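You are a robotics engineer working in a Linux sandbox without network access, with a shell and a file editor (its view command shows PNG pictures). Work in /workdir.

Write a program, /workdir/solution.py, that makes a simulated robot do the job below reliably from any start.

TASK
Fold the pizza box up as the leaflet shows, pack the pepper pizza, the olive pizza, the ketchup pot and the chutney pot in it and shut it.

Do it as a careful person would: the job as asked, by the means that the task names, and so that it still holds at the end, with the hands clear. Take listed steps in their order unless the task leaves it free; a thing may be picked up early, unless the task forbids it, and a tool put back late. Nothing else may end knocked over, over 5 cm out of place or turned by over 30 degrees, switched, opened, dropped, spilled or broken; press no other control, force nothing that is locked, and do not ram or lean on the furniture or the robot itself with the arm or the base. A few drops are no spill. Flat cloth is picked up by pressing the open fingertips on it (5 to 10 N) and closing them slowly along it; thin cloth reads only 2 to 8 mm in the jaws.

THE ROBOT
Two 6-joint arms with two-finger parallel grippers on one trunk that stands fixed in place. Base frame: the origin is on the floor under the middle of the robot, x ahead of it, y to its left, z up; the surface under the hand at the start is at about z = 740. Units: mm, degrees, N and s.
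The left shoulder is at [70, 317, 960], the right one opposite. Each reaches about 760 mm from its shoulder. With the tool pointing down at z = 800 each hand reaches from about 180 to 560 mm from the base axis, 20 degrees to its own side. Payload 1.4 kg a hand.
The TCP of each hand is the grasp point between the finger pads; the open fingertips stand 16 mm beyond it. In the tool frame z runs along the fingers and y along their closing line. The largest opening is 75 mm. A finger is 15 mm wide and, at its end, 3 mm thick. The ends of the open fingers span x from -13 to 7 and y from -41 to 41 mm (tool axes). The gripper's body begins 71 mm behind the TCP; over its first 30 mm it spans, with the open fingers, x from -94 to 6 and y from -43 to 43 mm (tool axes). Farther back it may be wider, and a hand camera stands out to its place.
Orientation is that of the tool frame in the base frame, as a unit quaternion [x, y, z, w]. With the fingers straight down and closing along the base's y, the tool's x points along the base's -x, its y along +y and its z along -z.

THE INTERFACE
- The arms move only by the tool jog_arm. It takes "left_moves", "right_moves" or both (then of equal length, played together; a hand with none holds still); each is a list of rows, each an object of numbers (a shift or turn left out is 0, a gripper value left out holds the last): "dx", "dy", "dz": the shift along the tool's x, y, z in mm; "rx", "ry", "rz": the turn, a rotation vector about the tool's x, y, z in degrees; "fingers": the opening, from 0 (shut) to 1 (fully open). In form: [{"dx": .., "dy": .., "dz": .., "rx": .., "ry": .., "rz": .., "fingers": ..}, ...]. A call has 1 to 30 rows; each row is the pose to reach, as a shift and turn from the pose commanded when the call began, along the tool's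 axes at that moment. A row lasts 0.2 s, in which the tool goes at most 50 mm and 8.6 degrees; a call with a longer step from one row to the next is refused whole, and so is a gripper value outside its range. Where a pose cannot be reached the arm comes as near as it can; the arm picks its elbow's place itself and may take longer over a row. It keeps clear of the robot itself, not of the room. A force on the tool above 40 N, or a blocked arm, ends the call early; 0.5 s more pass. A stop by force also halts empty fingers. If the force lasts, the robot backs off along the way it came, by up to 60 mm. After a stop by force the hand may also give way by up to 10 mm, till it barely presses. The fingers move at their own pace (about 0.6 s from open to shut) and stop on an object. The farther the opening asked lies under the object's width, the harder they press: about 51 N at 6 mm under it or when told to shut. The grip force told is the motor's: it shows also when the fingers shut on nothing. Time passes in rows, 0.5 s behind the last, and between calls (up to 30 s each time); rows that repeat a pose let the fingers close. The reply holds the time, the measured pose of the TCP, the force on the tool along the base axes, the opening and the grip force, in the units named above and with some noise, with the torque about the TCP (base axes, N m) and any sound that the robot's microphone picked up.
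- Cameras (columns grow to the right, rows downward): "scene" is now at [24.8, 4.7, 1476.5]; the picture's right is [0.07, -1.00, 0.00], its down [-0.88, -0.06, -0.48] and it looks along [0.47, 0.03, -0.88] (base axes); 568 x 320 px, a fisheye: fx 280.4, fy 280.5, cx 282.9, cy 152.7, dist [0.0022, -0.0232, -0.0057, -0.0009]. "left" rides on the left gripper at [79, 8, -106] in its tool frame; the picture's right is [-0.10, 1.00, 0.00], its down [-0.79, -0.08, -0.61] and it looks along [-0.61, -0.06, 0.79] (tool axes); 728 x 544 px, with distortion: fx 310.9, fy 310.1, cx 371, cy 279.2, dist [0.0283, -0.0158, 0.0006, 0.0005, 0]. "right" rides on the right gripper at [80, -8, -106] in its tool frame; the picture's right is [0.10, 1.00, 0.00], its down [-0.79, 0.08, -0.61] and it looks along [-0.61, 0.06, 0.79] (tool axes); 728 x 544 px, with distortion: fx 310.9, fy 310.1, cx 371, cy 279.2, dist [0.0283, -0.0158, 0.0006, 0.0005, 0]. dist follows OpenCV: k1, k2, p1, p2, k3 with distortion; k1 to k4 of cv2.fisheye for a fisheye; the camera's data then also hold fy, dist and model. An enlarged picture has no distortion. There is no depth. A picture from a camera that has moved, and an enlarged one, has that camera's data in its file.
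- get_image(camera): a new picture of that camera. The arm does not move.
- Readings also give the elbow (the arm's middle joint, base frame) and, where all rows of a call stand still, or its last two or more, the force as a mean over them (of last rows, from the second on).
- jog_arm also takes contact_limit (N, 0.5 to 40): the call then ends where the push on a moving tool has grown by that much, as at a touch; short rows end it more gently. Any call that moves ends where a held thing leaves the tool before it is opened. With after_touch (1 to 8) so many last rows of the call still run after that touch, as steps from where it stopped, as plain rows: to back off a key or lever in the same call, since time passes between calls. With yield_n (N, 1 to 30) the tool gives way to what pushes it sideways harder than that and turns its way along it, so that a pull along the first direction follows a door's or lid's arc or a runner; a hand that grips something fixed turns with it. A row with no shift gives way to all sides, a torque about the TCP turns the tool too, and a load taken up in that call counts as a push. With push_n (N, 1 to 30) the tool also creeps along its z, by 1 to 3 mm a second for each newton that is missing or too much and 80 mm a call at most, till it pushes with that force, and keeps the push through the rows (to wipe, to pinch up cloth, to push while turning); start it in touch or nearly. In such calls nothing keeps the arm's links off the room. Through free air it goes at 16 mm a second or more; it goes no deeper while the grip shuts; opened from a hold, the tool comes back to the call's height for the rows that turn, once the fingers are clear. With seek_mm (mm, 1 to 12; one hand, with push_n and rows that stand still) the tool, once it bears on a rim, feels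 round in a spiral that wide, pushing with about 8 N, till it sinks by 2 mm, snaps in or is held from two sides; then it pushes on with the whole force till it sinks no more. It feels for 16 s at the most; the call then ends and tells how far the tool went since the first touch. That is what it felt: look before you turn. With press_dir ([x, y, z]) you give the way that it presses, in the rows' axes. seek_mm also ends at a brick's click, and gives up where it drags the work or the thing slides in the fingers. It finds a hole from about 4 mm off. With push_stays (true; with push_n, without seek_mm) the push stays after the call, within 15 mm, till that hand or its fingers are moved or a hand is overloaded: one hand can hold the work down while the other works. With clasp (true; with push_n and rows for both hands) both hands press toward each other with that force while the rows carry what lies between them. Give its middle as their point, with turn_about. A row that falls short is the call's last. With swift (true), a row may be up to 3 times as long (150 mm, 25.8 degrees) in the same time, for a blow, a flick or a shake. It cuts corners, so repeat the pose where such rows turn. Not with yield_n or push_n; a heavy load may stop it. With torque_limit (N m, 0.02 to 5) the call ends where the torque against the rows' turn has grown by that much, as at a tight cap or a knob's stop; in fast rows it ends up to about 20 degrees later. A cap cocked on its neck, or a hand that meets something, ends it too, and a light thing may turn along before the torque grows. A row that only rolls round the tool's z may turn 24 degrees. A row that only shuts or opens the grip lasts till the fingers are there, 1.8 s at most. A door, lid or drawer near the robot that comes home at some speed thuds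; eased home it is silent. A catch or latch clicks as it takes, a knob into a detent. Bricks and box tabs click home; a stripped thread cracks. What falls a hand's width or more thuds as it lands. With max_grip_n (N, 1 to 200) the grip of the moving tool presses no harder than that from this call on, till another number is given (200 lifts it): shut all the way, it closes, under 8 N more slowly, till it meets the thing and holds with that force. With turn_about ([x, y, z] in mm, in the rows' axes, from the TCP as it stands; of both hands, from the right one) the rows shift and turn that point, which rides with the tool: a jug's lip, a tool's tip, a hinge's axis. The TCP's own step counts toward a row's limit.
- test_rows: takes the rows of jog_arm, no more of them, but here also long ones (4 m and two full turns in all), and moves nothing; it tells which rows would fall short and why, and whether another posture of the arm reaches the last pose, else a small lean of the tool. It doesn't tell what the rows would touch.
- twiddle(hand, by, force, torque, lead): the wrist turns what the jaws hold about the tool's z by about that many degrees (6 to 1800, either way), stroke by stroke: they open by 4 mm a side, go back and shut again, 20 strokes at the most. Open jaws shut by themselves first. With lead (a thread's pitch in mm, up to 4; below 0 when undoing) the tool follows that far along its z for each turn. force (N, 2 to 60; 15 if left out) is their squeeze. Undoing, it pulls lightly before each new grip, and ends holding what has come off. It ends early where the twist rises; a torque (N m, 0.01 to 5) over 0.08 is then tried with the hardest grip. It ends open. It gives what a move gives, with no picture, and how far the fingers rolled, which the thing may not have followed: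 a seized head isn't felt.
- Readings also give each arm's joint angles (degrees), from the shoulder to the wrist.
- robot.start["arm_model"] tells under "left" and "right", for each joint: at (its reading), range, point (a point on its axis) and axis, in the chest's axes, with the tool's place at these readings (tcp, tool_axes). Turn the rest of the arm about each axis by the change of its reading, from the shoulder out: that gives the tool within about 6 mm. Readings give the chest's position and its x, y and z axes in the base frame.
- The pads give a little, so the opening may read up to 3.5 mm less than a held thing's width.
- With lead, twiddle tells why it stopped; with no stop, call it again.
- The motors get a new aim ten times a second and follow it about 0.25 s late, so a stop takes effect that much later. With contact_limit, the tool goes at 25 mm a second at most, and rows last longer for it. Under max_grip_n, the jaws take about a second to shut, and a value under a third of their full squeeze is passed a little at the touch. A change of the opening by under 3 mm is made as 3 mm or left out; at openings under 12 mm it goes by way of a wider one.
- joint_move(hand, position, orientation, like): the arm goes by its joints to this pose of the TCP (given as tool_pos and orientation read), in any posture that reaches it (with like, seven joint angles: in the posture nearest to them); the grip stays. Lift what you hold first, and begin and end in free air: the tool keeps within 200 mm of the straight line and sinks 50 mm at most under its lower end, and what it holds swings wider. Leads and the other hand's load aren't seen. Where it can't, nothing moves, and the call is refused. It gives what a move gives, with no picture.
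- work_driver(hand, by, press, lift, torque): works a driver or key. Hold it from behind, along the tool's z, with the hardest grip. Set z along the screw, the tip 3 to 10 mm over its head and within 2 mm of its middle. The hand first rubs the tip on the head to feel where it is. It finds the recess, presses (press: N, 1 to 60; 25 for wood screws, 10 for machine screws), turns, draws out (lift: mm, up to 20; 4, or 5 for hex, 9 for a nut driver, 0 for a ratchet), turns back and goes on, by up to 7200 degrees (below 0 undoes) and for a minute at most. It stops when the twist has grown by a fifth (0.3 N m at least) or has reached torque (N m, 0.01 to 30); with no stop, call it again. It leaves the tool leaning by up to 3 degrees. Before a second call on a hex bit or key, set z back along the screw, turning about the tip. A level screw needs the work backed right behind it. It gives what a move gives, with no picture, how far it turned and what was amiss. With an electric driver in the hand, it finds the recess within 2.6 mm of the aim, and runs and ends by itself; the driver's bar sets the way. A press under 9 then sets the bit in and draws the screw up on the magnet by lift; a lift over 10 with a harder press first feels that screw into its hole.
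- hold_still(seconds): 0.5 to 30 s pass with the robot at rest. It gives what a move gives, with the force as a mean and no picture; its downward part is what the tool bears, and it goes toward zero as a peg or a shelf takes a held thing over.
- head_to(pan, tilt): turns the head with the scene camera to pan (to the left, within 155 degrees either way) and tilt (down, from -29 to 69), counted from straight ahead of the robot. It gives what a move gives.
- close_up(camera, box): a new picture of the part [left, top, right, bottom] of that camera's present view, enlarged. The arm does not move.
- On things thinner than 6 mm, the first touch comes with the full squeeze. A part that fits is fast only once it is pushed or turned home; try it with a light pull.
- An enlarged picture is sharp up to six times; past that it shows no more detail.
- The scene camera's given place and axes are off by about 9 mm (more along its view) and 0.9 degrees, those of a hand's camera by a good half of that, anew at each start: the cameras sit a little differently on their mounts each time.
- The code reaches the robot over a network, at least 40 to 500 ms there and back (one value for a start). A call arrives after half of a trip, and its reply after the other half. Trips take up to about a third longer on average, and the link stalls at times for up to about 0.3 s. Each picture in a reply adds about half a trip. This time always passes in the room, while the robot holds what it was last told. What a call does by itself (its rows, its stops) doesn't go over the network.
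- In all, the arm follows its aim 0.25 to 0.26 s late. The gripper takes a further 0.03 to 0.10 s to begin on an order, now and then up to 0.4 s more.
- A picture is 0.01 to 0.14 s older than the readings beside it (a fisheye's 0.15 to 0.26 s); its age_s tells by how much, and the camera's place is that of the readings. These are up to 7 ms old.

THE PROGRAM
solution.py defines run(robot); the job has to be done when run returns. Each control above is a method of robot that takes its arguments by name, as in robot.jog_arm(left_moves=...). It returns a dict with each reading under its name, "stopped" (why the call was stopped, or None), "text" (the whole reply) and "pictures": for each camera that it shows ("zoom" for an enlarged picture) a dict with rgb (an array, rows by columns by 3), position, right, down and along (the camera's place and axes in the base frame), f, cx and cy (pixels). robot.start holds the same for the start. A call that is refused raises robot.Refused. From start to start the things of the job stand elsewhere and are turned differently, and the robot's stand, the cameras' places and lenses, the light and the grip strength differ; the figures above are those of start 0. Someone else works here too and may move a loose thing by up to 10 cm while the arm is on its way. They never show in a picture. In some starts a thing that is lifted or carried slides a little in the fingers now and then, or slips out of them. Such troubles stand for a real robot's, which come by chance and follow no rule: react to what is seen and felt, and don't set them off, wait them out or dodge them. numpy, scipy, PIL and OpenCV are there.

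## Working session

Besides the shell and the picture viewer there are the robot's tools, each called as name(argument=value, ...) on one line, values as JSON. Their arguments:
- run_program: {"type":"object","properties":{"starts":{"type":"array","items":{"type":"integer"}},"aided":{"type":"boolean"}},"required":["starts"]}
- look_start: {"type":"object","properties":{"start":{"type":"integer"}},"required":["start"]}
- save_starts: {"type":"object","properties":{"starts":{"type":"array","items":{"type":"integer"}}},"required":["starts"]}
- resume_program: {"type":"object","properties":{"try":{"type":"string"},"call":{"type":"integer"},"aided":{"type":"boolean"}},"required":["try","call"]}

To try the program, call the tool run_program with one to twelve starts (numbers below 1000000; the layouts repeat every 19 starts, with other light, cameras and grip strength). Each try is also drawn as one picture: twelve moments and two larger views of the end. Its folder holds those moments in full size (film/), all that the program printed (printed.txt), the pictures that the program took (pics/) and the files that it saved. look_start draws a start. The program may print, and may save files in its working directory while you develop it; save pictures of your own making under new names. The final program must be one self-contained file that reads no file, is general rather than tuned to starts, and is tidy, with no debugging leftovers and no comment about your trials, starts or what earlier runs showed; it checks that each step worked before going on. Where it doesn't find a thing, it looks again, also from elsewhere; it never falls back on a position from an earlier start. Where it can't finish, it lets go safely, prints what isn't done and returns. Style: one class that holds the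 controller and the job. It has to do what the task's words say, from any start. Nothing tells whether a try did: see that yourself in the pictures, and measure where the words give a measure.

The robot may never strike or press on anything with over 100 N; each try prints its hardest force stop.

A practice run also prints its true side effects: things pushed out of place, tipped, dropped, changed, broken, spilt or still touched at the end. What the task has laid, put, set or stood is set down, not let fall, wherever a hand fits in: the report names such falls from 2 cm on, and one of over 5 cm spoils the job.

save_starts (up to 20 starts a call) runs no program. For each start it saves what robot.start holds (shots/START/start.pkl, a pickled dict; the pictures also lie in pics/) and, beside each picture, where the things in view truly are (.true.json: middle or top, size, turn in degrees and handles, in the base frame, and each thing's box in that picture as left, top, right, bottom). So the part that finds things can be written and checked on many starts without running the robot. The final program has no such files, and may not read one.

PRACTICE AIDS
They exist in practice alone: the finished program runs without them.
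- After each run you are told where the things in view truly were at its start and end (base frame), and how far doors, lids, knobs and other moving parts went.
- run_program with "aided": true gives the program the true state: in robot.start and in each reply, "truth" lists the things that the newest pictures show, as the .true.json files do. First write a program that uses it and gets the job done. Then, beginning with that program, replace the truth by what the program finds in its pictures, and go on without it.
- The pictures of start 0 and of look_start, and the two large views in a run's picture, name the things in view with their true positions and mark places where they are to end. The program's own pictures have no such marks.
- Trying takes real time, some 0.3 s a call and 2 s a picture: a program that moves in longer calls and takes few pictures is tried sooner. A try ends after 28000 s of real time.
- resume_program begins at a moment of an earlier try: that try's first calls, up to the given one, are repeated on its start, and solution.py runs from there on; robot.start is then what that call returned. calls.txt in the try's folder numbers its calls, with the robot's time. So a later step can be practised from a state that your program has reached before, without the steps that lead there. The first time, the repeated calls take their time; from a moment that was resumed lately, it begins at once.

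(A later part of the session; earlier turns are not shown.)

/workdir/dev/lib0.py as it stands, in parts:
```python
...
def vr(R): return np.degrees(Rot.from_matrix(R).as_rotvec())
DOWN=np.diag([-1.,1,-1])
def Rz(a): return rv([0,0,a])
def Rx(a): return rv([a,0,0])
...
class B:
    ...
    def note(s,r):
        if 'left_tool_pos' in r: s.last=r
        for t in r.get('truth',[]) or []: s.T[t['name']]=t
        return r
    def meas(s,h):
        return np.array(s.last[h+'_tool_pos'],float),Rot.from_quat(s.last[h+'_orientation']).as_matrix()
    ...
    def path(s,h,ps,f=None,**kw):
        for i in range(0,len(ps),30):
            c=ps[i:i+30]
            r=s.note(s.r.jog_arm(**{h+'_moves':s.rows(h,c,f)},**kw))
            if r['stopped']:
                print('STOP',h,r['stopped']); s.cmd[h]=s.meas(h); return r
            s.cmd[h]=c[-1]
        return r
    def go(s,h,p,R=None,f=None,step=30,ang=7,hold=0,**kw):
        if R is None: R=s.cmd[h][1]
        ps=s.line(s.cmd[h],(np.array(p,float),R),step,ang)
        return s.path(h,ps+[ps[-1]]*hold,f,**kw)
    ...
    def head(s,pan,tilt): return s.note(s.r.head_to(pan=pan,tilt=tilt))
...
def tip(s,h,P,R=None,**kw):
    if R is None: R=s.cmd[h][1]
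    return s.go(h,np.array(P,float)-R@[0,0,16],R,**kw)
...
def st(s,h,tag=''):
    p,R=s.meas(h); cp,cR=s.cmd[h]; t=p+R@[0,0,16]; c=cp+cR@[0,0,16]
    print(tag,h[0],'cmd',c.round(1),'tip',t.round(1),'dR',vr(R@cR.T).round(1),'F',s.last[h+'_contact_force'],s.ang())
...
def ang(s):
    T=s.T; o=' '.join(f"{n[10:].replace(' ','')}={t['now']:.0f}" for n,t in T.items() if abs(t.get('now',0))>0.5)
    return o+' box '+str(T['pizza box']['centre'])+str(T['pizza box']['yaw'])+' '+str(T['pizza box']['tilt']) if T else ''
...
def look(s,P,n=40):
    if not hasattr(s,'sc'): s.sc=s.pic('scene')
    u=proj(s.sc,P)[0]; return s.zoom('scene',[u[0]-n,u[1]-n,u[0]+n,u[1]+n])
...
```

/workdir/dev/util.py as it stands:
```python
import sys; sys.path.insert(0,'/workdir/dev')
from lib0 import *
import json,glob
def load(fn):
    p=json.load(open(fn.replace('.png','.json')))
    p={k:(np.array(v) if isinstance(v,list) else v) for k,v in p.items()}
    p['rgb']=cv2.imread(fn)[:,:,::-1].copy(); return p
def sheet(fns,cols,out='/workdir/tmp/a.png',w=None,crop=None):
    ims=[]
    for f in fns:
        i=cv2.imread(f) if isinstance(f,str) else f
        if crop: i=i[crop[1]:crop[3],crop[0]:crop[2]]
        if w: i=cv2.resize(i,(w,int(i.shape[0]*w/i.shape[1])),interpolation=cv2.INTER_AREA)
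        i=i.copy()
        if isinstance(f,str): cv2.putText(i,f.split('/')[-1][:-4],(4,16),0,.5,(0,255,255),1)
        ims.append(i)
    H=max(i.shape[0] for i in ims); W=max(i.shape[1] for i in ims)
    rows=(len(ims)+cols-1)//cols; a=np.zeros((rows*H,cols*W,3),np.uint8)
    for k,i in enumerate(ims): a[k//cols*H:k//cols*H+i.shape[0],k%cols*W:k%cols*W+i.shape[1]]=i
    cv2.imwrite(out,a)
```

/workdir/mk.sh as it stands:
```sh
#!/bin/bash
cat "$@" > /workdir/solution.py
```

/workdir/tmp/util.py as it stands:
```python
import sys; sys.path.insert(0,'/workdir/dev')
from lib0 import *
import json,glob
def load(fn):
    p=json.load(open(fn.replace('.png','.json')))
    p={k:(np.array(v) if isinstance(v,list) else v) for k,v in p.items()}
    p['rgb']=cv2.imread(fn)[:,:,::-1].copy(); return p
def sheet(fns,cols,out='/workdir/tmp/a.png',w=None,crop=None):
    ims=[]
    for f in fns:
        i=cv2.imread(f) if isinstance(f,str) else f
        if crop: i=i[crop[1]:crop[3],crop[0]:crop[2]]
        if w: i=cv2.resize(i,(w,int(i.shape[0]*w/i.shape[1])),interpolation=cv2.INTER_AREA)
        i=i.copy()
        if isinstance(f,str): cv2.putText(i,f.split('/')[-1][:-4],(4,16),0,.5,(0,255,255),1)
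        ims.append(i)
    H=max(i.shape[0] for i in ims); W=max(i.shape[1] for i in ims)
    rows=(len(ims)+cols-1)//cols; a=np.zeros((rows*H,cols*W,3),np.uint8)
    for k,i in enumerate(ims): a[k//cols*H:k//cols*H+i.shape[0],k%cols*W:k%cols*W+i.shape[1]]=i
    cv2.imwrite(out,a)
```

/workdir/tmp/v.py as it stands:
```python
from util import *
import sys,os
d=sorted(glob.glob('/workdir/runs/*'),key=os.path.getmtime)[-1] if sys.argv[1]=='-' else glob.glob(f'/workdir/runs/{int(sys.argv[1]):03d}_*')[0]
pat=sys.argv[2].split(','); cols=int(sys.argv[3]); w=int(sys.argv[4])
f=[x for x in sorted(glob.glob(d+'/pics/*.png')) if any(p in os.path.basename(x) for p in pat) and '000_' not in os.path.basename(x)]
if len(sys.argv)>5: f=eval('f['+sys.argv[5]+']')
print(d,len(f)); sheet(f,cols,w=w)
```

View /workdir/tmp/a.png

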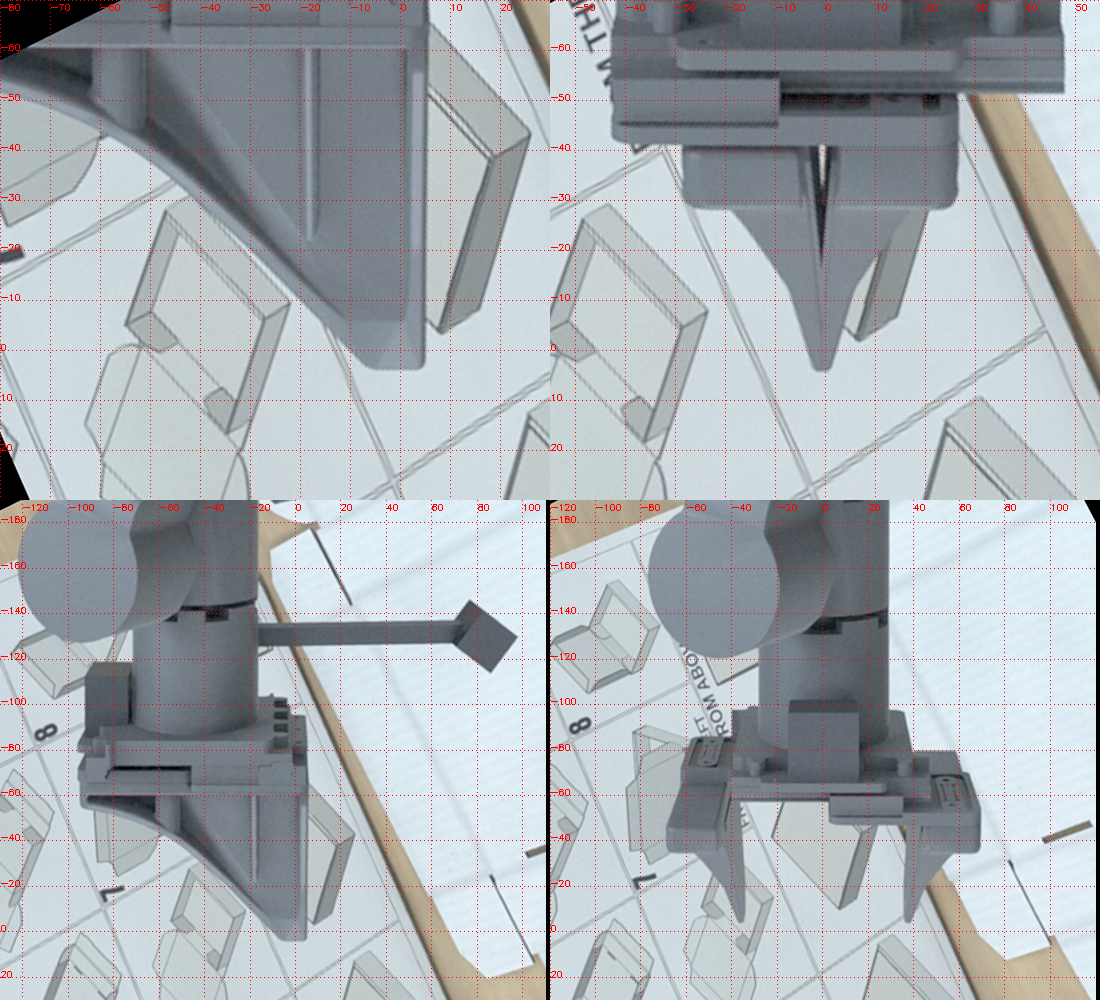

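```bash
cd /workdir
cat > dev/e3.py <<'E'
def run(robot):
    b=B(robot)
    RL=Rx(-30)@DOWN
    b.tip('right',[346,-270,800],DOWN,f=0)
    b.head(-15,60)
    b.tip('left',[345,-50,900],RL,f=0); b.tip('left',[345,-50,770]); b.tip('left',[345,-50,736],step=8); b.st('left')
    def attempt(R,lead,over,push,name):
        o=-R@lead
        ey=b.T['pizza box']['centre'][1]-371
        b.tip('right',o+[346,ey-25,775],R); b.tip('right',o+[346,ey-12,750],R); b.tip('right',o+[346,ey-12,734],step=4,hold=1)
        p,Rm=b.meas('right'); z0=(p+Rm@(np.array([0,0,16])+lead))[2]+.08*(b.last['right_contact_force'][2]-3)
        b.tip('right',o+[346,ey-12,z0-over],step=4)
        b.tip('right',o+[346,ey+push,z0-over],step=4); b.st('right',name+' z0 %.1f'%z0)
        for dz,dy in ((12,3),(22,8)):
            b.tip('right',o+[346,ey+push+dy,z0+dz],step=3); b.look([346,-200,741],35); b.st('right')
        ok=b.T['pizza box lid flap']['now']>15
        if not ok: b.tip('right',o+[346,ey,z0+40])
        return ok,o,z0
    for a in ((Rz(90)@DOWN,np.array([-6,0,0]),2,25,'A'),(DOWN,np.array([0,2,0]),2,25,'B'),(Rx(15)@DOWN,np.array([0,2,0]),1,25,'C')):
        ok,o,z0=attempt(*a)
        if ok: break
    R=a[0]
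    hy=b.T['pizza box']['centre'][1]-329
    def arc(a,r): return o+[346,hy-r*np.cos(np.radians(a)),z0+r*np.sin(np.radians(a))]
    def sweep(a0,a1,r,n=8):
        b.path('right',[(np.array(arc(a,r))-R@[0,0,16],R) for a in np.linspace(a0,a1,n)]); b.look([346,-200,741],35); b.st('right',a1)
    for a in (75,100,125):
        sweep(50,a,25)
        sweep(a,15,30)
E
./mk.sh dev/lib0.py dev/e3.py
```

```text
(no output)
```

run_program(starts=[0], aided=true)

```text
start 0: the program ran to its end; ended at 70 s after 48 calls; force stops 0; side effects: box lid is still touched; picture: runs/010_start0/film.png
truly, at the start (base frame, mm): pizza box middle [340.0, 123.0, 741.0], turned -179.0 degrees; pepper pizza middle [505.0, 614.0, 755.0], turned -40.0 degrees; pizza box inside top [340.0, 122.0, 743.0], turned -179.0 degrees; olive pizza middle [452.0, 547.0, 755.0], turned -36.0 degrees; ketchup pot middle [355.0, 486.0, 760.0], turned -38.0 degrees; chutney pot middle [415.0, 439.0, 760.0], turned -38.0 degrees; pizza box right back ear middle [215.0, 0.0, 741.0], turned to 0.0 degrees (shut 90.0, open 0.0); pizza box back wall middle [342.0, 1.0, 741.0], turned to -0.0 degrees (shut 90.0, open 0.0); pizza box right side middle [213.0, 121.0, 741.0], turned to 0.0 degrees (shut 90.0, open 0.0); pizza box right lid wing middle [227.0, -121.0, 741.0], turned to 0.0 degrees (shut 90.0, open 0.0); pizza box lid middle [344.0, -115.0, 741.0], turned to 0.0 degrees (shut 90.0, open 0.0); pizza box left back ear middle [468.0, 4.0, 741.0], turned to 0.0 degrees (shut 90.0, open 0.0); pizza box left side middle [466.0, 126.0, 741.0], turned to 0.0 degrees (shut 90.0, open 0.0); pizza box left lid wing middle [461.0, -116.0, 741.0], turned to 0.0 degrees (shut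 90.0, open 0.0); pizza box right front ear middle [211.0, 243.0, 741.0], turned to -0.0 degrees (shut 90.0, open 0.0); pizza box front wall middle [337.0, 245.0, 741.0], turned to -0.0 degrees (shut 90.0, open 0.0)
truly, at the end (base frame, mm): pizza box middle [339.0, 116.0, 742.0], turned -179.0 degrees; pepper pizza middle [505.0, 614.0, 755.0], turned -40.0 degrees; pizza box inside top [339.0, 114.0, 743.0], turned -179.0 degrees; olive pizza middle [452.0, 547.0, 755.0], turned -36.0 degrees; ketchup pot middle [355.0, 486.0, 760.0], turned -38.0 degrees; chutney pot middle [415.0, 439.0, 760.0], turned -38.0 degrees; pizza box lid flap middle [345.0, -234.0, 741.0], turned to -0.0 degrees (shut 90.0, open 0.0); pizza box back wall middle [341.0, -6.0, 741.0], turned to -0.0 degrees (shut 90.0, open 0.0); pizza box lid middle [343.0, -122.0, 741.0], turned to 0.0 degrees (shut 90.0, open 0.0); pizza box left back ear middle [468.0, -3.0, 742.0], turned to -0.0 degrees (shut 90.0, open 0.0); pizza box left lid wing middle [460.0, -124.0, 742.0], turned to 0.1 degrees (shut 90.0, open 0.0); pizza box right back ear middle [215.0, -7.0, 742.0], turned to -0.0 degrees (shut 90.0, open 0.0); pizza box right lid wing middle [227.0, -128.0, 742.0], turned to 0.1 degrees (shut 90.0, open 0.0); pizza box left side middle [466.0, 118.0, 742.0], turned to 0.0 degrees (shut 90.0, open 0.0); pizza box right side middle [213.0, 114.0, 742.0], turned to 0.0 degrees (shut 90.0, open 0.0); pizza box front wall middle [337.0, 238.0, 742.0], turned to 0.0 degrees (shut 90.0, open 0.0)
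truly, parts that move: pizza box right back ear turns from 90 (shut) to 0 (open) degrees: 0 at the start, 0 to 0 on the way, -0 at the end; pizza box back wall turns from 90 (shut) to 0 (open) degrees: -0 at the start, -0 to -0 on the way, -0 at the end; pizza box right side turns from 90 (shut) to 0 (open) degrees: 0 at the start, 0 to 0 on the way, 0 at the end; pizza box right lid wing turns from 90 (shut) to 0 (open) degrees: 0 at the start, 0 to 0.1 on the way, 0.1 at the end; pizza box lid turns from 90 (shut) to 0 (open) degrees: 0 at the start, 0 to 0.2 on the way, 0 at the end; pizza box left back ear turns from 90 (shut) to 0 (open) degrees: 0 at the start, 0 to 0 on the way, -0 at the end; pizza box left side turns from 90 (shut) to 0 (open) degrees: 0 at the start, 0 to 0 on the way, 0 at the end; pizza box left lid wing turns from 90 (shut) to 0 (open) degrees: 0 at the start, 0 to 0.1 on the way, 0.1 at the end
 l cmd [345. -50. 736.] tip [342.5 -51.8 748.2] dR [-1.6  1.3 -0.5] F [-0.5, 7.4, 18.3]  box [339.0, 119.0, 742.0]-179.0 0
A z0 738.2 r cmd [ 346.  -233.   736.2] tip [ 344.9 -255.5  741.7] dR [-5.8 -0.2  0.6] F [-3.7, -11.2, 2.5] lidflap=3 box [339.0, 118.0, 742.0]-179.0 0
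 r cmd [ 346.  -230.   750.2] tip [ 345.8 -232.5  748.8] dR [-0.6  0.3  0.6] F [-0.2, -1.1, -3.8]  box [339.0, 118.0, 742.0]-179.0 0
 r cmd [ 346.  -225.   760.2] tip [ 347.2 -226.8  758.3] dR [-0.2 -0.1  0.6] F [0.4, -0.2, -4.1]  box [339.0, 118.0, 742.0]-179.0 0
B z0 738.8 r cmd [ 346.  -231.   736.8] tip [ 344.6 -252.9  738.8] dR [-5.5  0.   2.5] F [-3.7, -10.3, 4.3]  box [339.0, 117.0, 742.0]-179.0 0
 r cmd [ 346.  -228.   750.8] tip [ 345.4 -251.8  749.2] dR [-6.   0.2  2.5] F [0.2, -9.0, -6.2] lidflap=12 box [339.0, 117.0, 742.0]-179.0 0
 r cmd [ 346.  -223.   760.8] tip [ 345.4 -225.2  758.2] dR [-0.6  0.2  0.6] F [1.0, -1.3, -4.2]  box [339.0, 117.0, 742.0]-179.0 0
C z0 740.1 r cmd [ 346.  -230.9  738.6] tip [ 343.9 -266.1  738.3] dR [-9. -0.  3.] F [2.5, -15.4, 17.4]  box [339.0, 116.0, 742.0]-179.0 0
 r cmd [ 346.  -227.9  751.6] tip [ 344.9 -252.7  744.5] dR [-6.3 -0.3  2.2] F [2.6, -10.9, -5.1] lidflap=6 box [339.0, 116.0, 742.0]-179.0 0
 r cmd [ 346.  -222.9  761.6] tip [ 345.8 -225.4  758.8] dR [-0.6 -0.3  0.4] F [1.0, -0.8, -4.1]  box [339.0, 116.0, 742.0]-179.0 0
75 r cmd [ 346.  -221.4  763.7] tip [ 345.9 -223.1  762.7] dR [-0.4  0.1  0.5] F [-2.9, -1.8, -0.5]  box [339.0, 116.0, 742.0]-179.0 0
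15 r cmd [ 346.  -243.9  747.3] tip [ 345.8 -244.8  749. ] dR [-0.5  0.3 -0.7] F [-0.6, 0.1, 2.9]  box [339.0, 116.0, 742.0]-179.0 0
100 r cmd [ 346.  -210.6  764.2] tip [ 345.6 -212.2  763.3] dR [-0.3  0.1  0.5] F [-1.0, -0.4, -2.5]  box [339.0, 116.0, 742.0]-179.0 0
15 r cmd [ 346.  -243.9  747.3] tip [ 345.4 -244.   748.9] dR [-0.5  0.3 -0.7] F [-0.7, 0.3, 2.6]  box [339.0, 116.0, 742.0]-179.0 0
125 r cmd [ 346.  -200.6  760. ] tip [ 344.3 -202.3  761.7] dR [-0.3  0.1  0.5] F [-4.5, -1.1, 2.3]  box [339.0, 116.0, 742.0]-179.0 0
15 r cmd [ 346.  -243.9  747.3] tip [ 344.6 -244.   748.7] dR [-0.5  0.4 -0.6] F [-0.6, 1.2, 3.3]  box [339.0, 116.0, 742.0]-179.0 0
```

```bash
cd /workdir; python3 tmp/v.py - zoom 5 260
```

```text
/workdir/runs/010_start0 12
```

View /workdir/tmp/a.png

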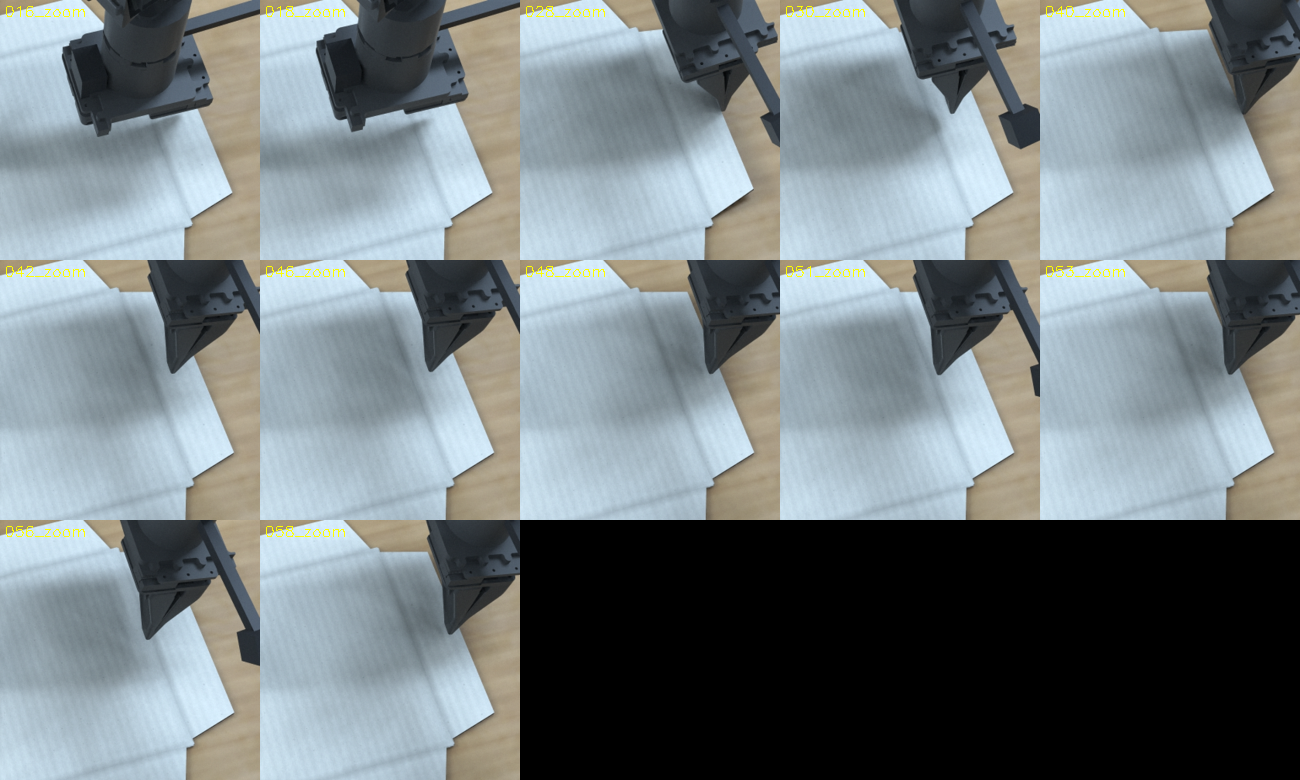

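```bash
cd /workdir; python3 - <<'E'
s=open('dev/lib0.py').read()
s=s.replace("            s.cmd[h]=c[-1]\n        return r\n    def go","            s.cmd[h]=c[-1]\n            s.log.append((dict(s.cmd),{k:v for k,v in r.items() if k not in('pictures','text')}))\n        return r\n    def go")
open('dev/lib0.py','w').write(s)
E
cat > dev/e3.py <<'E'
def run(robot):
    b=B(robot)
    RL=Rx(-25)@DOWN
    b.tip('right',[346,-270,800],DOWN,f=0)
    b.head(-15,60)
    b.tip('left',[345,-80,900],RL,f=0); b.tip('left',[345,-80,770]); b.tip('left',[345,-80,732],step=8); b.st('left')
    R=DOWN; z0=738.8; ey=b.T['pizza box']['centre'][1]-371
    b.tip('right',[346,ey-14,750],R); b.tip('right',[346,ey-14,z0-2],step=4); b.tip('right',[346,ey+35,z0-2],step=4); b.st('right')
    hy=b.T['pizza box']['centre'][1]-329-2
    def arc(a,Fr,Fp):
        c,s=np.cos(np.radians(a)),np.sin(np.radians(a))
        return np.array([346,hy-42*c+(Fr*c+Fp*s)/.45,z0+42*s+(-Fr*s+Fp*c)/2])
    b.path('right',[(arc(a,17,min(5,a/3))-R@[0,0,16],R) for a in np.linspace(0,90,13)]); b.look([346,-200,741],35); b.st('right')
    b.tip('right',[346,hy-15,800]); b.look([346,-200,741],35); b.st('right')
    b.tip('right',[346,hy-60,800]); b.look([346,-200,741],35); b.st('right')
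    b.tip('right',[346,hy-60,765]); 
    for y in (-20,0,10,20,30,40):
        b.tip('right',[346,hy+y,760],step=10); b.look([346,-200,741],35); b.st('right',y)
        b.tip('right',[346,hy-45,760],step=10); b.look([346,-200,741],35); print('   rest',b.ang())
    pickle.dump(b.log,open('log.pkl','wb'))
E
./mk.sh dev/lib0.py dev/e3.py
```

```text
(no output)
```

run_program(starts=[0], aided=true)

```text
start 0: the program ran to its end; ended at 54 s after 40 calls; force stops 0; side effects: box lid is still touched; picture: runs/011_start0/film.png
truly, at the start (base frame, mm): pizza box middle [340.0, 123.0, 741.0], turned -179.0 degrees; pepper pizza middle [505.0, 614.0, 755.0], turned -40.0 degrees; pizza box inside top [340.0, 122.0, 743.0], turned -179.0 degrees; olive pizza middle [452.0, 547.0, 755.0], turned -36.0 degrees; ketchup pot middle [355.0, 486.0, 760.0], turned -38.0 degrees; chutney pot middle [415.0, 439.0, 760.0], turned -38.0 degrees; pizza box right back ear middle [215.0, 0.0, 741.0], turned to 0.0 degrees (shut 90.0, open 0.0); pizza box back wall middle [342.0, 1.0, 741.0], turned to -0.0 degrees (shut 90.0, open 0.0); pizza box right side middle [213.0, 121.0, 741.0], turned to 0.0 degrees (shut 90.0, open 0.0); pizza box right lid wing middle [227.0, -121.0, 741.0], turned to 0.0 degrees (shut 90.0, open 0.0); pizza box lid middle [344.0, -115.0, 741.0], turned to 0.0 degrees (shut 90.0, open 0.0); pizza box left back ear middle [468.0, 4.0, 741.0], turned to 0.0 degrees (shut 90.0, open 0.0); pizza box left side middle [466.0, 126.0, 741.0], turned to 0.0 degrees (shut 90.0, open 0.0); pizza box left lid wing middle [461.0, -116.0, 741.0], turned to 0.0 degrees (shut 90.0, open 0.0); pizza box right front ear middle [211.0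, 243.0, 741.0], turned to -0.0 degrees (shut 90.0, open 0.0); pizza box front wall middle [337.0, 245.0, 741.0], turned to -0.0 degrees (shut 90.0, open 0.0)
truly, at the end (base frame, mm): pizza box middle [340.0, 121.0, 742.0], turned -179.0 degrees; pepper pizza middle [505.0, 614.0, 755.0], turned -40.0 degrees; pizza box inside top [340.0, 120.0, 743.0], turned -179.0 degrees; olive pizza middle [452.0, 547.0, 755.0], turned -36.0 degrees; ketchup pot middle [355.0, 486.0, 760.0], turned -38.0 degrees; chutney pot middle [415.0, 439.0, 760.0], turned -38.0 degrees; pizza box lid flap middle [346.0, -229.0, 741.0], turned to 0.0 degrees (shut 90.0, open 0.0); pizza box lid middle [344.0, -117.0, 741.0], turned to 0.0 degrees (shut 90.0, open 0.0); pizza box back wall middle [342.0, 0.0, 741.0], turned to -0.0 degrees (shut 90.0, open 0.0); pizza box left lid wing middle [460.0, -118.0, 742.0], turned to 0.1 degrees (shut 90.0, open 0.0); pizza box right lid wing middle [227.0, -122.0, 742.0], turned to 0.0 degrees (shut 90.0, open 0.0); pizza box left back ear middle [468.0, 2.0, 742.0], turned to -0.0 degrees (shut 90.0, open 0.0); pizza box right back ear middle [215.0, -2.0, 742.0], turned to -0.0 degrees (shut 90.0, open 0.0); pizza box left side middle [466.0, 124.0, 741.0], turned to 0.0 degrees (shut 90.0, open 0.0); pizza box right side middle [213.0, 119.0, 742.0], turned to -0.0 degrees (shut 90.0, open 0.0); pizza box front wall middle [337.0, 243.0, 742.0], turned to 0.0 degrees (shut 90.0, open 0.0)
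truly, parts that move: pizza box right back ear turns from 90 (shut) to 0 (open) degrees: 0 at the start, 0 to 0 on the way, -0 at the end; pizza box back wall turns from 90 (shut) to 0 (open) degrees: -0 at the start, -0 to -0 on the way, -0 at the end; pizza box right side turns from 90 (shut) to 0 (open) degrees: 0 at the start, 0 to 0 on the way, -0 at the end; pizza box right lid wing turns from 90 (shut) to 0 (open) degrees: 0 at the start, 0 to 0 on the way, 0 at the end; pizza box lid turns from 90 (shut) to 0 (open) degrees: 0 at the start, 0 to 0 on the way, 0 at the end; pizza box left back ear turns from 90 (shut) to 0 (open) degrees: 0 at the start, 0 to 0 on the way, -0 at the end; pizza box left side turns from 90 (shut) to 0 (open) degrees: 0 at the start, 0 to 0 on the way, 0 at the end; pizza box left lid wing turns from 90 (shut) to 0 (open) degrees: 0 at the start, 0 to 0.1 on the way, 0.1 at the end
 l cmd [345. -80. 732.] tip [341.8 -79.1 746.8] dR [-1.   2.2 -0.2] F [-0.8, 11.7, 26.3]  box [340.0, 122.0, 742.0]-179.0 0
 r cmd [ 346.  -214.   736.8] tip [ 344.3 -247.2  739.9] dR [-8.1  0.1  3.3] F [-4.6, -14.8, 2.8] lidflap=1 box [340.0, 122.0, 742.0]-179.0 0
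 r cmd [ 346.  -197.9  772.3] tip [ 347.  -199.6  770.7] dR [-0.3 -0.2  0.5] F [-0.4, -1.1, -3.5]  box [340.0, 122.0, 742.0]-179.0 0
 r cmd [ 346. -224.  800.] tip [ 348.3 -224.6  797.2] dR [-0.2 -0.3 -0.9] F [0.3, 1.2, -3.0]  box [340.0, 122.0, 742.0]-179.0 0
 r cmd [ 346. -269.  800.] tip [ 345.8 -270.6  798.8] dR [-0.3  0.3 -1.3] F [5.1, 0.1, -1.8]  box [340.0, 122.0, 742.0]-179.0 0
-20 r cmd [ 346. -229.  760.] tip [ 345.5 -231.8  761.6] dR [-0.2  0.2  0.7] F [-4.6, -2.2, 2.7]  box [340.0, 122.0, 742.0]-179.0 0
   rest  box [340.0, 122.0, 742.0]-179.0 0
0 r cmd [ 346. -209.  760.] tip [ 347.2 -210.8  760.3] dR [ 0.  -0.5  0.7] F [-5.1, -2.2, 2.1]  box [340.0, 122.0, 742.0]-179.0 0
   rest  box [340.0, 122.0, 742.0]-179.0 0
10 r cmd [ 346. -199.  760.] tip [ 346.9 -200.3  760.5] dR [ 0.  -0.5  0.8] F [-5.2, -1.5, 2.1]  box [340.0, 122.0, 742.0]-179.0 0
   rest  box [340.0, 122.0, 742.0]-179.0 0
20 r cmd [ 346. -189.  760.] tip [ 347.  -190.3  760.1] dR [ 0.  -0.5  0.8] F [-5.1, -2.6, 1.6]  box [340.0, 122.0, 742.0]-179.0 0
   rest  box [340.0, 121.0, 742.0]-179.0 0
30 r cmd [ 346. -179.  760.] tip [ 347.2 -179.3  759.7] dR [ 0.1 -0.6  0.8] F [-5.3, -2.7, 1.1]  box [340.0, 121.0, 742.0]-179.0 0
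   rest  box [340.0, 121.0, 742.0]-179.0 0
40 r cmd [ 346. -169.  760.] tip [ 347.1 -169.4  760.3] dR [ 0.2 -0.5  0.7] F [-5.4, -3.5, 1.9]  box [340.0, 121.0, 742.0]-179.0 0
   rest  box [340.0, 121.0, 742.0]-179.0 0
```

```bash
cd /workdir; python3 tmp/v.py - zoom 5 240; ls runs/011_start0
```

```text
/workdir/runs/011_start0 15
calls.txt
film
film.png
log.pkl
pics
printed.txt
solution.py
```

View /workdir/tmp/a.png

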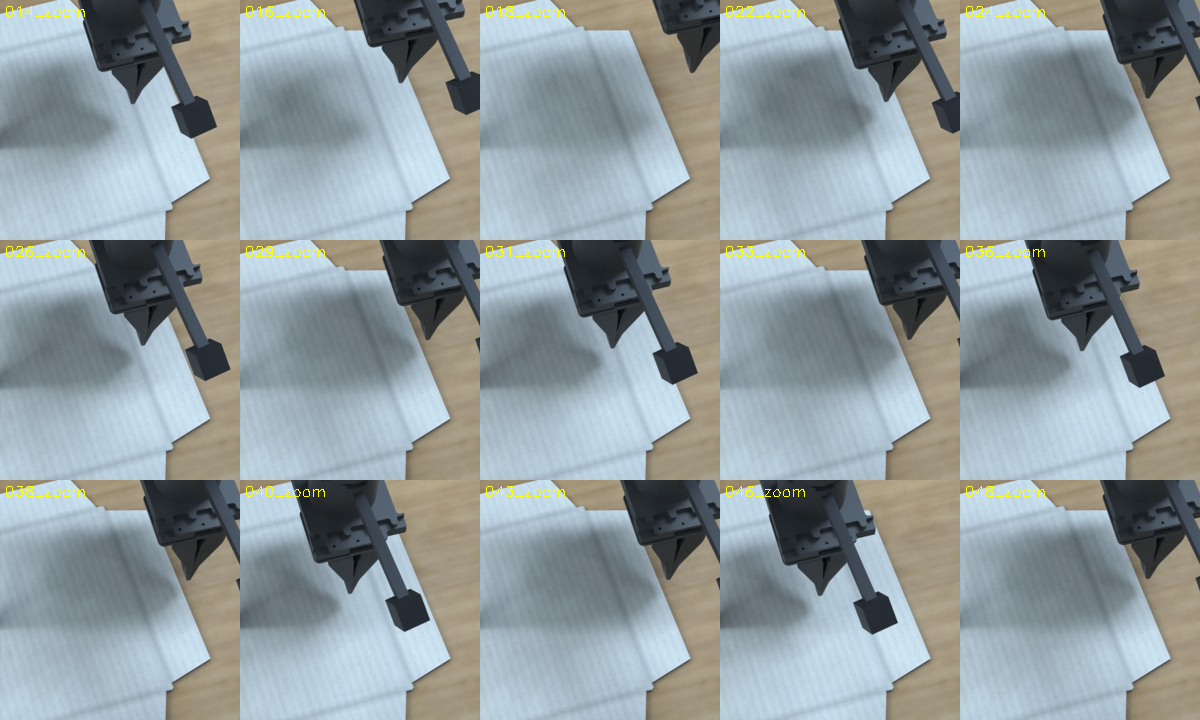

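```bash
cd /workdir
cat > dev/e3.py <<'E'
def run(robot):
    b=B(robot)
    RL=Rx(-25)@DOWN
    R=Rx(14)@DOWN; lead=np.array([0,-37.5,16])
    b.go('right',np.array([346,-270,800])-R@lead,R,f=1)
    b.head(-15,60)
    b.tip('left',[345,-50,900],RL,f=0); b.tip('left',[345,-50,770]); b.tip('left',[345,-50,732],step=8); b.st('left')
    b.look([346,-200,741],35)
    ey=b.T['pizza box']['centre'][1]-371
    def g(P,R=R,**kw):
        b.go('right',np.array(P)-R@lead,R,**kw); p,Rm=b.meas('right'); print(np.round(P,1),'f',(p+Rm@lead).round(1),'dR',vr(Rm@R.T).round(1),b.last['right_contact_force'],b.ang())
    g([346,ey-10,750]); g([346,ey-10,735],step=4)
    p,Rm=b.meas('right'); z0=(p+Rm@lead)[2]+.08*(b.last['right_contact_force'][2]-3)
    g([346,ey+30,z0-2],step=4)
    hy=b.T['pizza box']['centre'][1]-329
    def arc(a,Fr,Fp):
        c,s=np.cos(np.radians(a)),np.sin(np.radians(a))
        return np.array([346,hy-42*c+(Fr*c+Fp*s)/.45,z0+42*s+(-Fr*s+Fp*c)/2])
    for a in (5,10,15,20,25,30,40,50,60,75,90): g(arc(a,15,min(5,a/3)),R=Rx(14+min(a/2,15))@DOWN,step=3)
    b.look([346,-200,741],35)
    pickle.dump(b.log,open('log.pkl','wb'))
E
./mk.sh dev/lib0.py dev/e3.py
```

```text
(no output)
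```

run_program(starts=[0], aided=true)

```text
start 0: the program ran to its end; ended at 31 s after 22 calls; force stops 0; side effects: box lid is still touched; box flap is still touched; picture: runs/012_start0/film.png
truly, at the start (base frame, mm): pizza box middle [340.0, 123.0, 741.0], turned -179.0 degrees; pepper pizza middle [505.0, 614.0, 755.0], turned -40.0 degrees; pizza box inside top [340.0, 122.0, 743.0], turned -179.0 degrees; olive pizza middle [452.0, 547.0, 755.0], turned -36.0 degrees; ketchup pot middle [355.0, 486.0, 760.0], turned -38.0 degrees; chutney pot middle [415.0, 439.0, 760.0], turned -38.0 degrees; pizza box right back ear middle [215.0, 0.0, 741.0], turned to 0.0 degrees (shut 90.0, open 0.0); pizza box back wall middle [342.0, 1.0, 741.0], turned to -0.0 degrees (shut 90.0, open 0.0); pizza box right side middle [213.0, 121.0, 741.0], turned to 0.0 degrees (shut 90.0, open 0.0); pizza box right lid wing middle [227.0, -121.0, 741.0], turned to 0.0 degrees (shut 90.0, open 0.0); pizza box lid middle [344.0, -115.0, 741.0], turned to 0.0 degrees (shut 90.0, open 0.0); pizza box left back ear middle [468.0, 4.0, 741.0], turned to 0.0 degrees (shut 90.0, open 0.0); pizza box left side middle [466.0, 126.0, 741.0], turned to 0.0 degrees (shut 90.0, open 0.0); pizza box left lid wing middle [461.0, -116.0, 741.0], turned to 0.0 degrees (shut 90.0, open 0.0); pizza box right front ear middle [211.0, 243.0, 741.0], turned to -0.0 degrees (shut 90.0, open 0.0); pizza box front wall middle [337.0, 245.0, 741.0], turned to -0.0 degrees (shut 90.0, open 0.0)
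truly, at the end (base frame, mm): pizza box middle [339.0, 123.0, 742.0], turned -179.0 degrees; pepper pizza middle [505.0, 614.0, 755.0], turned -40.0 degrees; pizza box inside top [340.0, 121.0, 743.0], turned -179.0 degrees; olive pizza middle [452.0, 547.0, 755.0], turned -36.0 degrees; ketchup pot middle [355.0, 486.0, 760.0], turned -38.0 degrees; chutney pot middle [415.0, 439.0, 760.0], turned -38.0 degrees; pizza box lid flap middle [346.0, -222.0, 755.0], turned to 39.8 degrees (shut 90.0, open 0.0); pizza box back wall middle [342.0, 1.0, 741.0], turned to -0.0 degrees (shut 90.0, open 0.0); pizza box lid middle [344.0, -115.0, 741.0], turned to 0.0 degrees (shut 90.0, open 0.0); pizza box left back ear middle [468.0, 4.0, 742.0], turned to 0.0 degrees (shut 90.0, open 0.0); pizza box left lid wing middle [461.0, -116.0, 742.0], turned to 0.1 degrees (shut 90.0, open 0.0); pizza box right back ear middle [215.0, -1.0, 742.0], turned to -0.0 degrees (shut 90.0, open 0.0); pizza box right lid wing middle [227.0, -121.0, 742.0], turned to 0.1 degrees (shut 90.0, open 0.0); pizza box left side middle [466.0, 125.0, 742.0], turned to 0.0 degrees (shut 90.0, open 0.0); pizza box right side middle [213.0, 121.0, 742.0], turned to -0.0 degrees (shut 90.0, open 0.0); pizza box front wall middle [337.0, 245.0, 742.0], turned to 0.0 degrees (shut 90.0, open 0.0)
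truly, parts that move: pizza box right back ear turns from 90 (shut) to 0 (open) degrees: 0 at the start, 0 to 0 on the way, -0 at the end; pizza box back wall turns from 90 (shut) to 0 (open) degrees: -0 at the start, -0 to -0 on the way, -0 at the end; pizza box right side turns from 90 (shut) to 0 (open) degrees: 0 at the start, 0 to 0 on the way, -0 at the end; pizza box right lid wing turns from 90 (shut) to 0 (open) degrees: 0 at the start, 0 to 0.1 on the way, 0.1 at the end; pizza box lid turns from 90 (shut) to 0 (open) degrees: 0 at the start, 0 to 0.3 on the way, 0 at the end; pizza box left back ear turns from 90 (shut) to 0 (open) degrees: 0 at the start, 0 to 0 on the way, 0 at the end; pizza box left side turns from 90 (shut) to 0 (open) degrees: 0 at the start, 0 to 0 on the way, 0 at the end; pizza box left lid wing turns from 90 (shut) to 0 (open) degrees: 0 at the start, 0 to 0.1 on the way, 0.1 at the end
 l cmd [345. -50. 732.] tip [342.3 -47.7 746.4] dR [-0.7  1.9 -0.3] F [0.6, 11.0, 27.7]  box [340.0, 123.0, 742.0]-179.0 0
[ 346. -258.  750.] f [ 340.6 -262.   753.8] dR [-0.3  0.7  0.8] [-1.1, -1.6, 3.4]  box [339.0, 123.0, 742.0]-179.0 0
[ 346. -258.  735.] f [ 343.6 -260.5  738.9] dR [-0.3  0.1  0.7] [-2.4, 0.1, 13.0]  box [339.0, 123.0, 742.0]-179.0 0
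[ 346.  -218.   737.7] f [ 343.1 -243.7  738.9] dR [-6.3  0.1  2. ] [-6.7, -10.1, 1.9]  box [339.0, 123.0, 742.0]-179.0 0
[ 346.  -214.3  743.5] f [ 343.3 -243.9  741.3] dR [-7.8  0.   1.3] [1.9, -5.1, -5.2] lidflap=2 box [339.0, 123.0, 742.0]-179.0 0
[ 346.  -213.2  747.3] f [ 343.6 -244.   743.8] dR [-8.6  0.2  0.8] [5.0, -5.7, -6.2] lidflap=5 box [339.0, 123.0, 742.0]-179.0 0
[ 346.  -211.5  751. ] f [ 343.3 -243.6  746.2] dR [-8.6  0.1  0.6] [5.7, -6.9, -5.5] lidflap=8 box [339.0, 123.0, 742.0]-179.0 0
[ 346.  -210.3  753.8] f [ 343.2 -243.2  747.3] dR [-9.2  0.   1.1] [3.0, -6.9, -4.6] lidflap=10 box [339.0, 123.0, 742.0]-179.0 0
[ 346.  -209.2  756.5] f [ 343.7 -243.   749.2] dR [-9.6  0.2  0.7] [-5.2, -8.3, -3.2] lidflap=12 box [339.0, 123.0, 742.0]-179.0 0
[ 346.  -207.9  759.1] f [ 343.5 -242.6  750.5] dR [-9.7  0.1  1.1] [-2.1, -9.1, -2.4] lidflap=14 box [339.0, 123.0, 742.0]-179.0 0
[ 346.  -205.5  763.8] f [ 343.9 -241.5  753.7] dR [-9.7 -0.3  1.2] [1.5, -10.1, -6.1] lidflap=17 box [339.0, 123.0, 742.0]-179.0 0
[ 346.  -203.1  767.7] f [ 343.5 -239.4  757.9] dR [-9.7 -0.4  1.6] [-1.1, -12.1, -4.7] lidflap=25 box [339.0, 123.0, 742.0]-179.0 0
[ 346.  -200.7  770.8] f [ 343.3 -237.2  761.8] dR [-9.7 -0.5  1.9] [0.4, -12.3, -2.9] lidflap=31 box [339.0, 123.0, 742.0]-179.0 0
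[ 346.  -197.5  773.7] f [ 343.4 -235.2  764.9] dR [-9.7 -0.4  1.9] [-0.5, -14.3, 0.0] lidflap=36 box [339.0, 123.0, 742.0]-179.0 0
[ 346.  -194.9  774.2] f [ 342.9 -233.1  766.7] dR [-9.8 -0.4  1.9] [0.0, -16.2, 3.7] lidflap=40 box [339.0, 123.0, 742.0]-179.0 0
```

```bash
cd /workdir
python3 - <<'E'
import pickle,numpy as np
l=pickle.load(open('/workdir/runs/012_start0/log.pkl','rb'))
c=l[-1][0]
open('/workdir/dev/state.py','w').write('CMD='+repr({h:(c[h][0].tolist(),c[h][1].tolist()) for h in c})+'\n')
E
cat > dev/e4.py <<'E'
def run(robot):
    b=B(robot); r=b.note(robot.hold_still(seconds=.5)); b.cmd={h:(np.array(p),np.array(R)) for h,(p,R) in CMD.items()}
    R=b.cmd['right'][1]; lead=np.array([0,-37.5,16]); z0=739.7; hy=-206
    def g(P,R=R,**kw):
        b.go('right',np.array(P)-R@lead,R,**kw); p,Rm=b.meas('right'); print(np.round(P,1),'f',(p+Rm@lead).round(1),'dR',vr(Rm@R.T).round(1),b.last['right_contact_force'],b.ang()[:28])
    for y,z in ((-190,779),(-184,782),(-178,784),(-172,785)): g([346,y,z],step=3)
    g([346,-215,780],step=5); g([346,-260,780],step=5); g([346,-260,765],step=5)
    for y in (-200,-190,-180,-170,-160,-150):
        g([346,y,765],step=8); g([346,-250,765],step=8)
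    b.note(robot.hold_still(seconds=20)); print(b.ang())
    b.look([346,-200,741],35)
    pickle.dump(b.log,open('log.pkl','wb'))
E
./mk.sh dev/lib0.py dev/state.py dev/e4.py
```

```text
(no output)
```

resume_program(try="012_start0", call=22, aided=true)

```text
start 0: the program ran to its end; ended at 97 s after 23 calls; force stops 0; side effects: box lid is still touched; picture: runs/013_start0/film.png
truly, at the start (base frame, mm): pizza box middle [340.0, 123.0, 741.0], turned -179.0 degrees; pepper pizza middle [505.0, 614.0, 755.0], turned -40.0 degrees; pizza box inside top [340.0, 122.0, 743.0], turned -179.0 degrees; olive pizza middle [452.0, 547.0, 755.0], turned -36.0 degrees; ketchup pot middle [355.0, 486.0, 760.0], turned -38.0 degrees; chutney pot middle [415.0, 439.0, 760.0], turned -38.0 degrees; pizza box right back ear middle [215.0, 0.0, 741.0], turned to 0.0 degrees (shut 90.0, open 0.0); pizza box back wall middle [342.0, 1.0, 741.0], turned to -0.0 degrees (shut 90.0, open 0.0); pizza box right side middle [213.0, 121.0, 741.0], turned to 0.0 degrees (shut 90.0, open 0.0); pizza box right lid wing middle [227.0, -121.0, 741.0], turned to 0.0 degrees (shut 90.0, open 0.0); pizza box lid middle [344.0, -115.0, 741.0], turned to 0.0 degrees (shut 90.0, open 0.0); pizza box left back ear middle [468.0, 4.0, 741.0], turned to 0.0 degrees (shut 90.0, open 0.0); pizza box left side middle [466.0, 126.0, 741.0], turned to 0.0 degrees (shut 90.0, open 0.0); pizza box left lid wing middle [461.0, -116.0, 741.0], turned to 0.0 degrees (shut 90.0, open 0.0); pizza box right front ear middle [211.0, 243.0, 741.0], turned to -0.0 degrees (shut 90.0, open 0.0); pizza box front wall middle [337.0, 245.0, 741.0], turned to -0.0 degrees (shut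 90.0, open 0.0)
truly, at the end (base frame, mm): pizza box middle [339.0, 119.0, 742.0], turned -179.0 degrees; pepper pizza middle [505.0, 614.0, 755.0], turned -40.0 degrees; pizza box inside top [339.0, 117.0, 743.0], turned -179.0 degrees; olive pizza middle [452.0, 547.0, 755.0], turned -36.0 degrees; ketchup pot middle [355.0, 486.0, 760.0], turned -38.0 degrees; chutney pot middle [415.0, 439.0, 760.0], turned -38.0 degrees; pizza box lid flap middle [345.0, -221.0, 759.0], turned to 60.4 degrees (shut 90.0, open 0.0); pizza box back wall middle [341.0, -3.0, 741.0], turned to -0.0 degrees (shut 90.0, open 0.0); pizza box lid middle [343.0, -120.0, 741.0], turned to 0.0 degrees (shut 90.0, open 0.0); pizza box left back ear middle [468.0, -1.0, 742.0], turned to -0.0 degrees (shut 90.0, open 0.0); pizza box left lid wing middle [460.0, -121.0, 742.0], turned to 0.1 degrees (shut 90.0, open 0.0); pizza box right back ear middle [215.0, -5.0, 742.0], turned to -0.0 degrees (shut 90.0, open 0.0); pizza box right lid wing middle [227.0, -125.0, 742.0], turned to 0.1 degrees (shut 90.0, open 0.0); pizza box left side middle [466.0, 121.0, 742.0], turned to 0.0 degrees (shut 90.0, open 0.0); pizza box right side middle [213.0, 116.0, 742.0], turned to -0.0 degrees (shut 90.0, open 0.0); pizza box front wall middle [337.0, 240.0, 742.0], turned to 0.0 degrees (shut 90.0, open 0.0)
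truly, parts that move: pizza box right back ear turns from 90 (shut) to 0 (open) degrees: 0 at the start, 0 to 0 on the way, -0 at the end; pizza box back wall turns from 90 (shut) to 0 (open) degrees: -0 at the start, -0 to -0 on the way, -0 at the end; pizza box right side turns from 90 (shut) to 0 (open) degrees: 0 at the start, 0 to 0 on the way, -0 at the end; pizza box right lid wing turns from 90 (shut) to 0 (open) degrees: 0 at the start, 0 to 0.1 on the way, 0.1 at the end; pizza box lid turns from 90 (shut) to 0 (open) degrees: 0 at the start, 0 to 0.3 on the way, 0 at the end; pizza box left back ear turns from 90 (shut) to 0 (open) degrees: 0 at the start, 0 to 0 on the way, -0 at the end; pizza box left side turns from 90 (shut) to 0 (open) degrees: 0 at the start, 0 to 0 on the way, 0 at the end; pizza box left lid wing turns from 90 (shut) to 0 (open) degrees: 0 at the start, 0 to 0.1 on the way, 0.1 at the end
[ 346 -190  779] f [ 342.9 -227.5  772.7] dR [-9.9 -0.3  1.8] [1.1, -14.2, 5.6] lidflap=52 box [339.0, 123.0
[ 346 -184  782] f [ 342.2 -219.7  777.6] dR [-9.7 -0.1  1.4] [0.9, -12.7, 12.0] lidflap=65 box [339.0, 123.0
[ 346 -178  784] f [ 343.7 -189.1  782.2] dR [-2.7  0.1  0.5] [1.5, -3.7, 3.1] lidflap=109 box [339.0, 123.
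[ 346 -172  785] f [ 344.2 -175.4  784. ] dR [-0.8  0.   0.4] [-0.7, -1.5, 1.2] lidflap=54 box [339.0, 123.0
[ 346 -215  780] f [ 348.3 -215.8  780.8] dR [-0.5 -0.3 -0.6] [-2.2, 0.5, 1.9] lidflap=54 box [339.0, 123.0
[ 346 -260  780] f [ 346.7 -261.8  780.4] dR [-0.6 -0.  -0.7] [-3.5, 1.1, 1.0] lidflap=54 box [339.0, 123.0
[ 346 -260  765] f [ 344.9 -261.5  766.4] dR [-0.5  0.5 -0.5] [-0.2, -0.1, 3.5] lidflap=54 box [339.0, 123.0
[ 346 -200  765] f [ 343.7 -208.9  762.1] dR [-1.8 -0.   1.1] [6.0, -5.3, -1.6] lidflap=81 box [339.0, 123.0
[ 346 -250  765] f [ 347.5 -250.9  765.2] dR [-0.6 -0.2 -0.8] [-6.5, 0.9, 2.1] lidflap=54 box [339.0, 123.0
[ 346 -190  765] f [ 343.6 -200.5  762.6] dR [-2.5  0.2  1.1] [1.0, -5.0, -1.3] lidflap=102 box [339.0, 123.
[ 346 -250  765] f [ 348.  -250.2  765. ] dR [-0.6 -0.2 -0.8] [-4.3, 1.3, 2.6] lidflap=55 box [339.0, 123.0
[ 346 -180  765] f [ 343.4 -196.   760.5] dR [-3.9 -0.1  1.3] [-2.4, -7.5, -0.1] lidflap=114 box [339.0, 123.
[ 346 -250  765] f [ 347.5 -251.   764.8] dR [-0.6 -0.2 -0.8] [-4.7, 1.5, 2.1] lidflap=59 box [339.0, 123.0
[ 346 -170  765] f [ 342.9 -185.9  761.4] dR [-3.9  0.1  1.1] [-4.5, -5.6, 2.4] lidflap=134 box [339.0, 123.
[ 346 -250  765] f [ 346.9 -251.2  765.6] dR [-0.6 -0.2 -0.8] [-5.3, 2.5, 1.4] lidflap=68 box [339.0, 123.0
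[ 346 -160  765] f [ 342.8 -171.9  763.2] dR [-2.8  0.2  0.6] [-6.1, -4.9, 3.8] lidflap=148 box [339.0, 122.
[ 346 -250  765] f [ 346.7 -249.8  765.5] dR [-0.5 -0.2 -0.8] [-6.1, 1.1, 2.9] lidflap=77 box [339.0, 122.0
[ 346 -150  765] f [ 344.9 -154.4  765.2] dR [-0.8 -0.1  0.4] [-4.8, -2.3, 1.9] lidflap=84 box [339.0, 122.0
[ 346 -250  765] f [ 346.9 -247.8  766. ] dR [ 0.5 -0.1 -0.9] [-4.8, 1.2, 2.3] lidflap=54 box [339.0, 119.0
lidflap=60 box [339.0, 119.0, 742.0]-179.0 0
```

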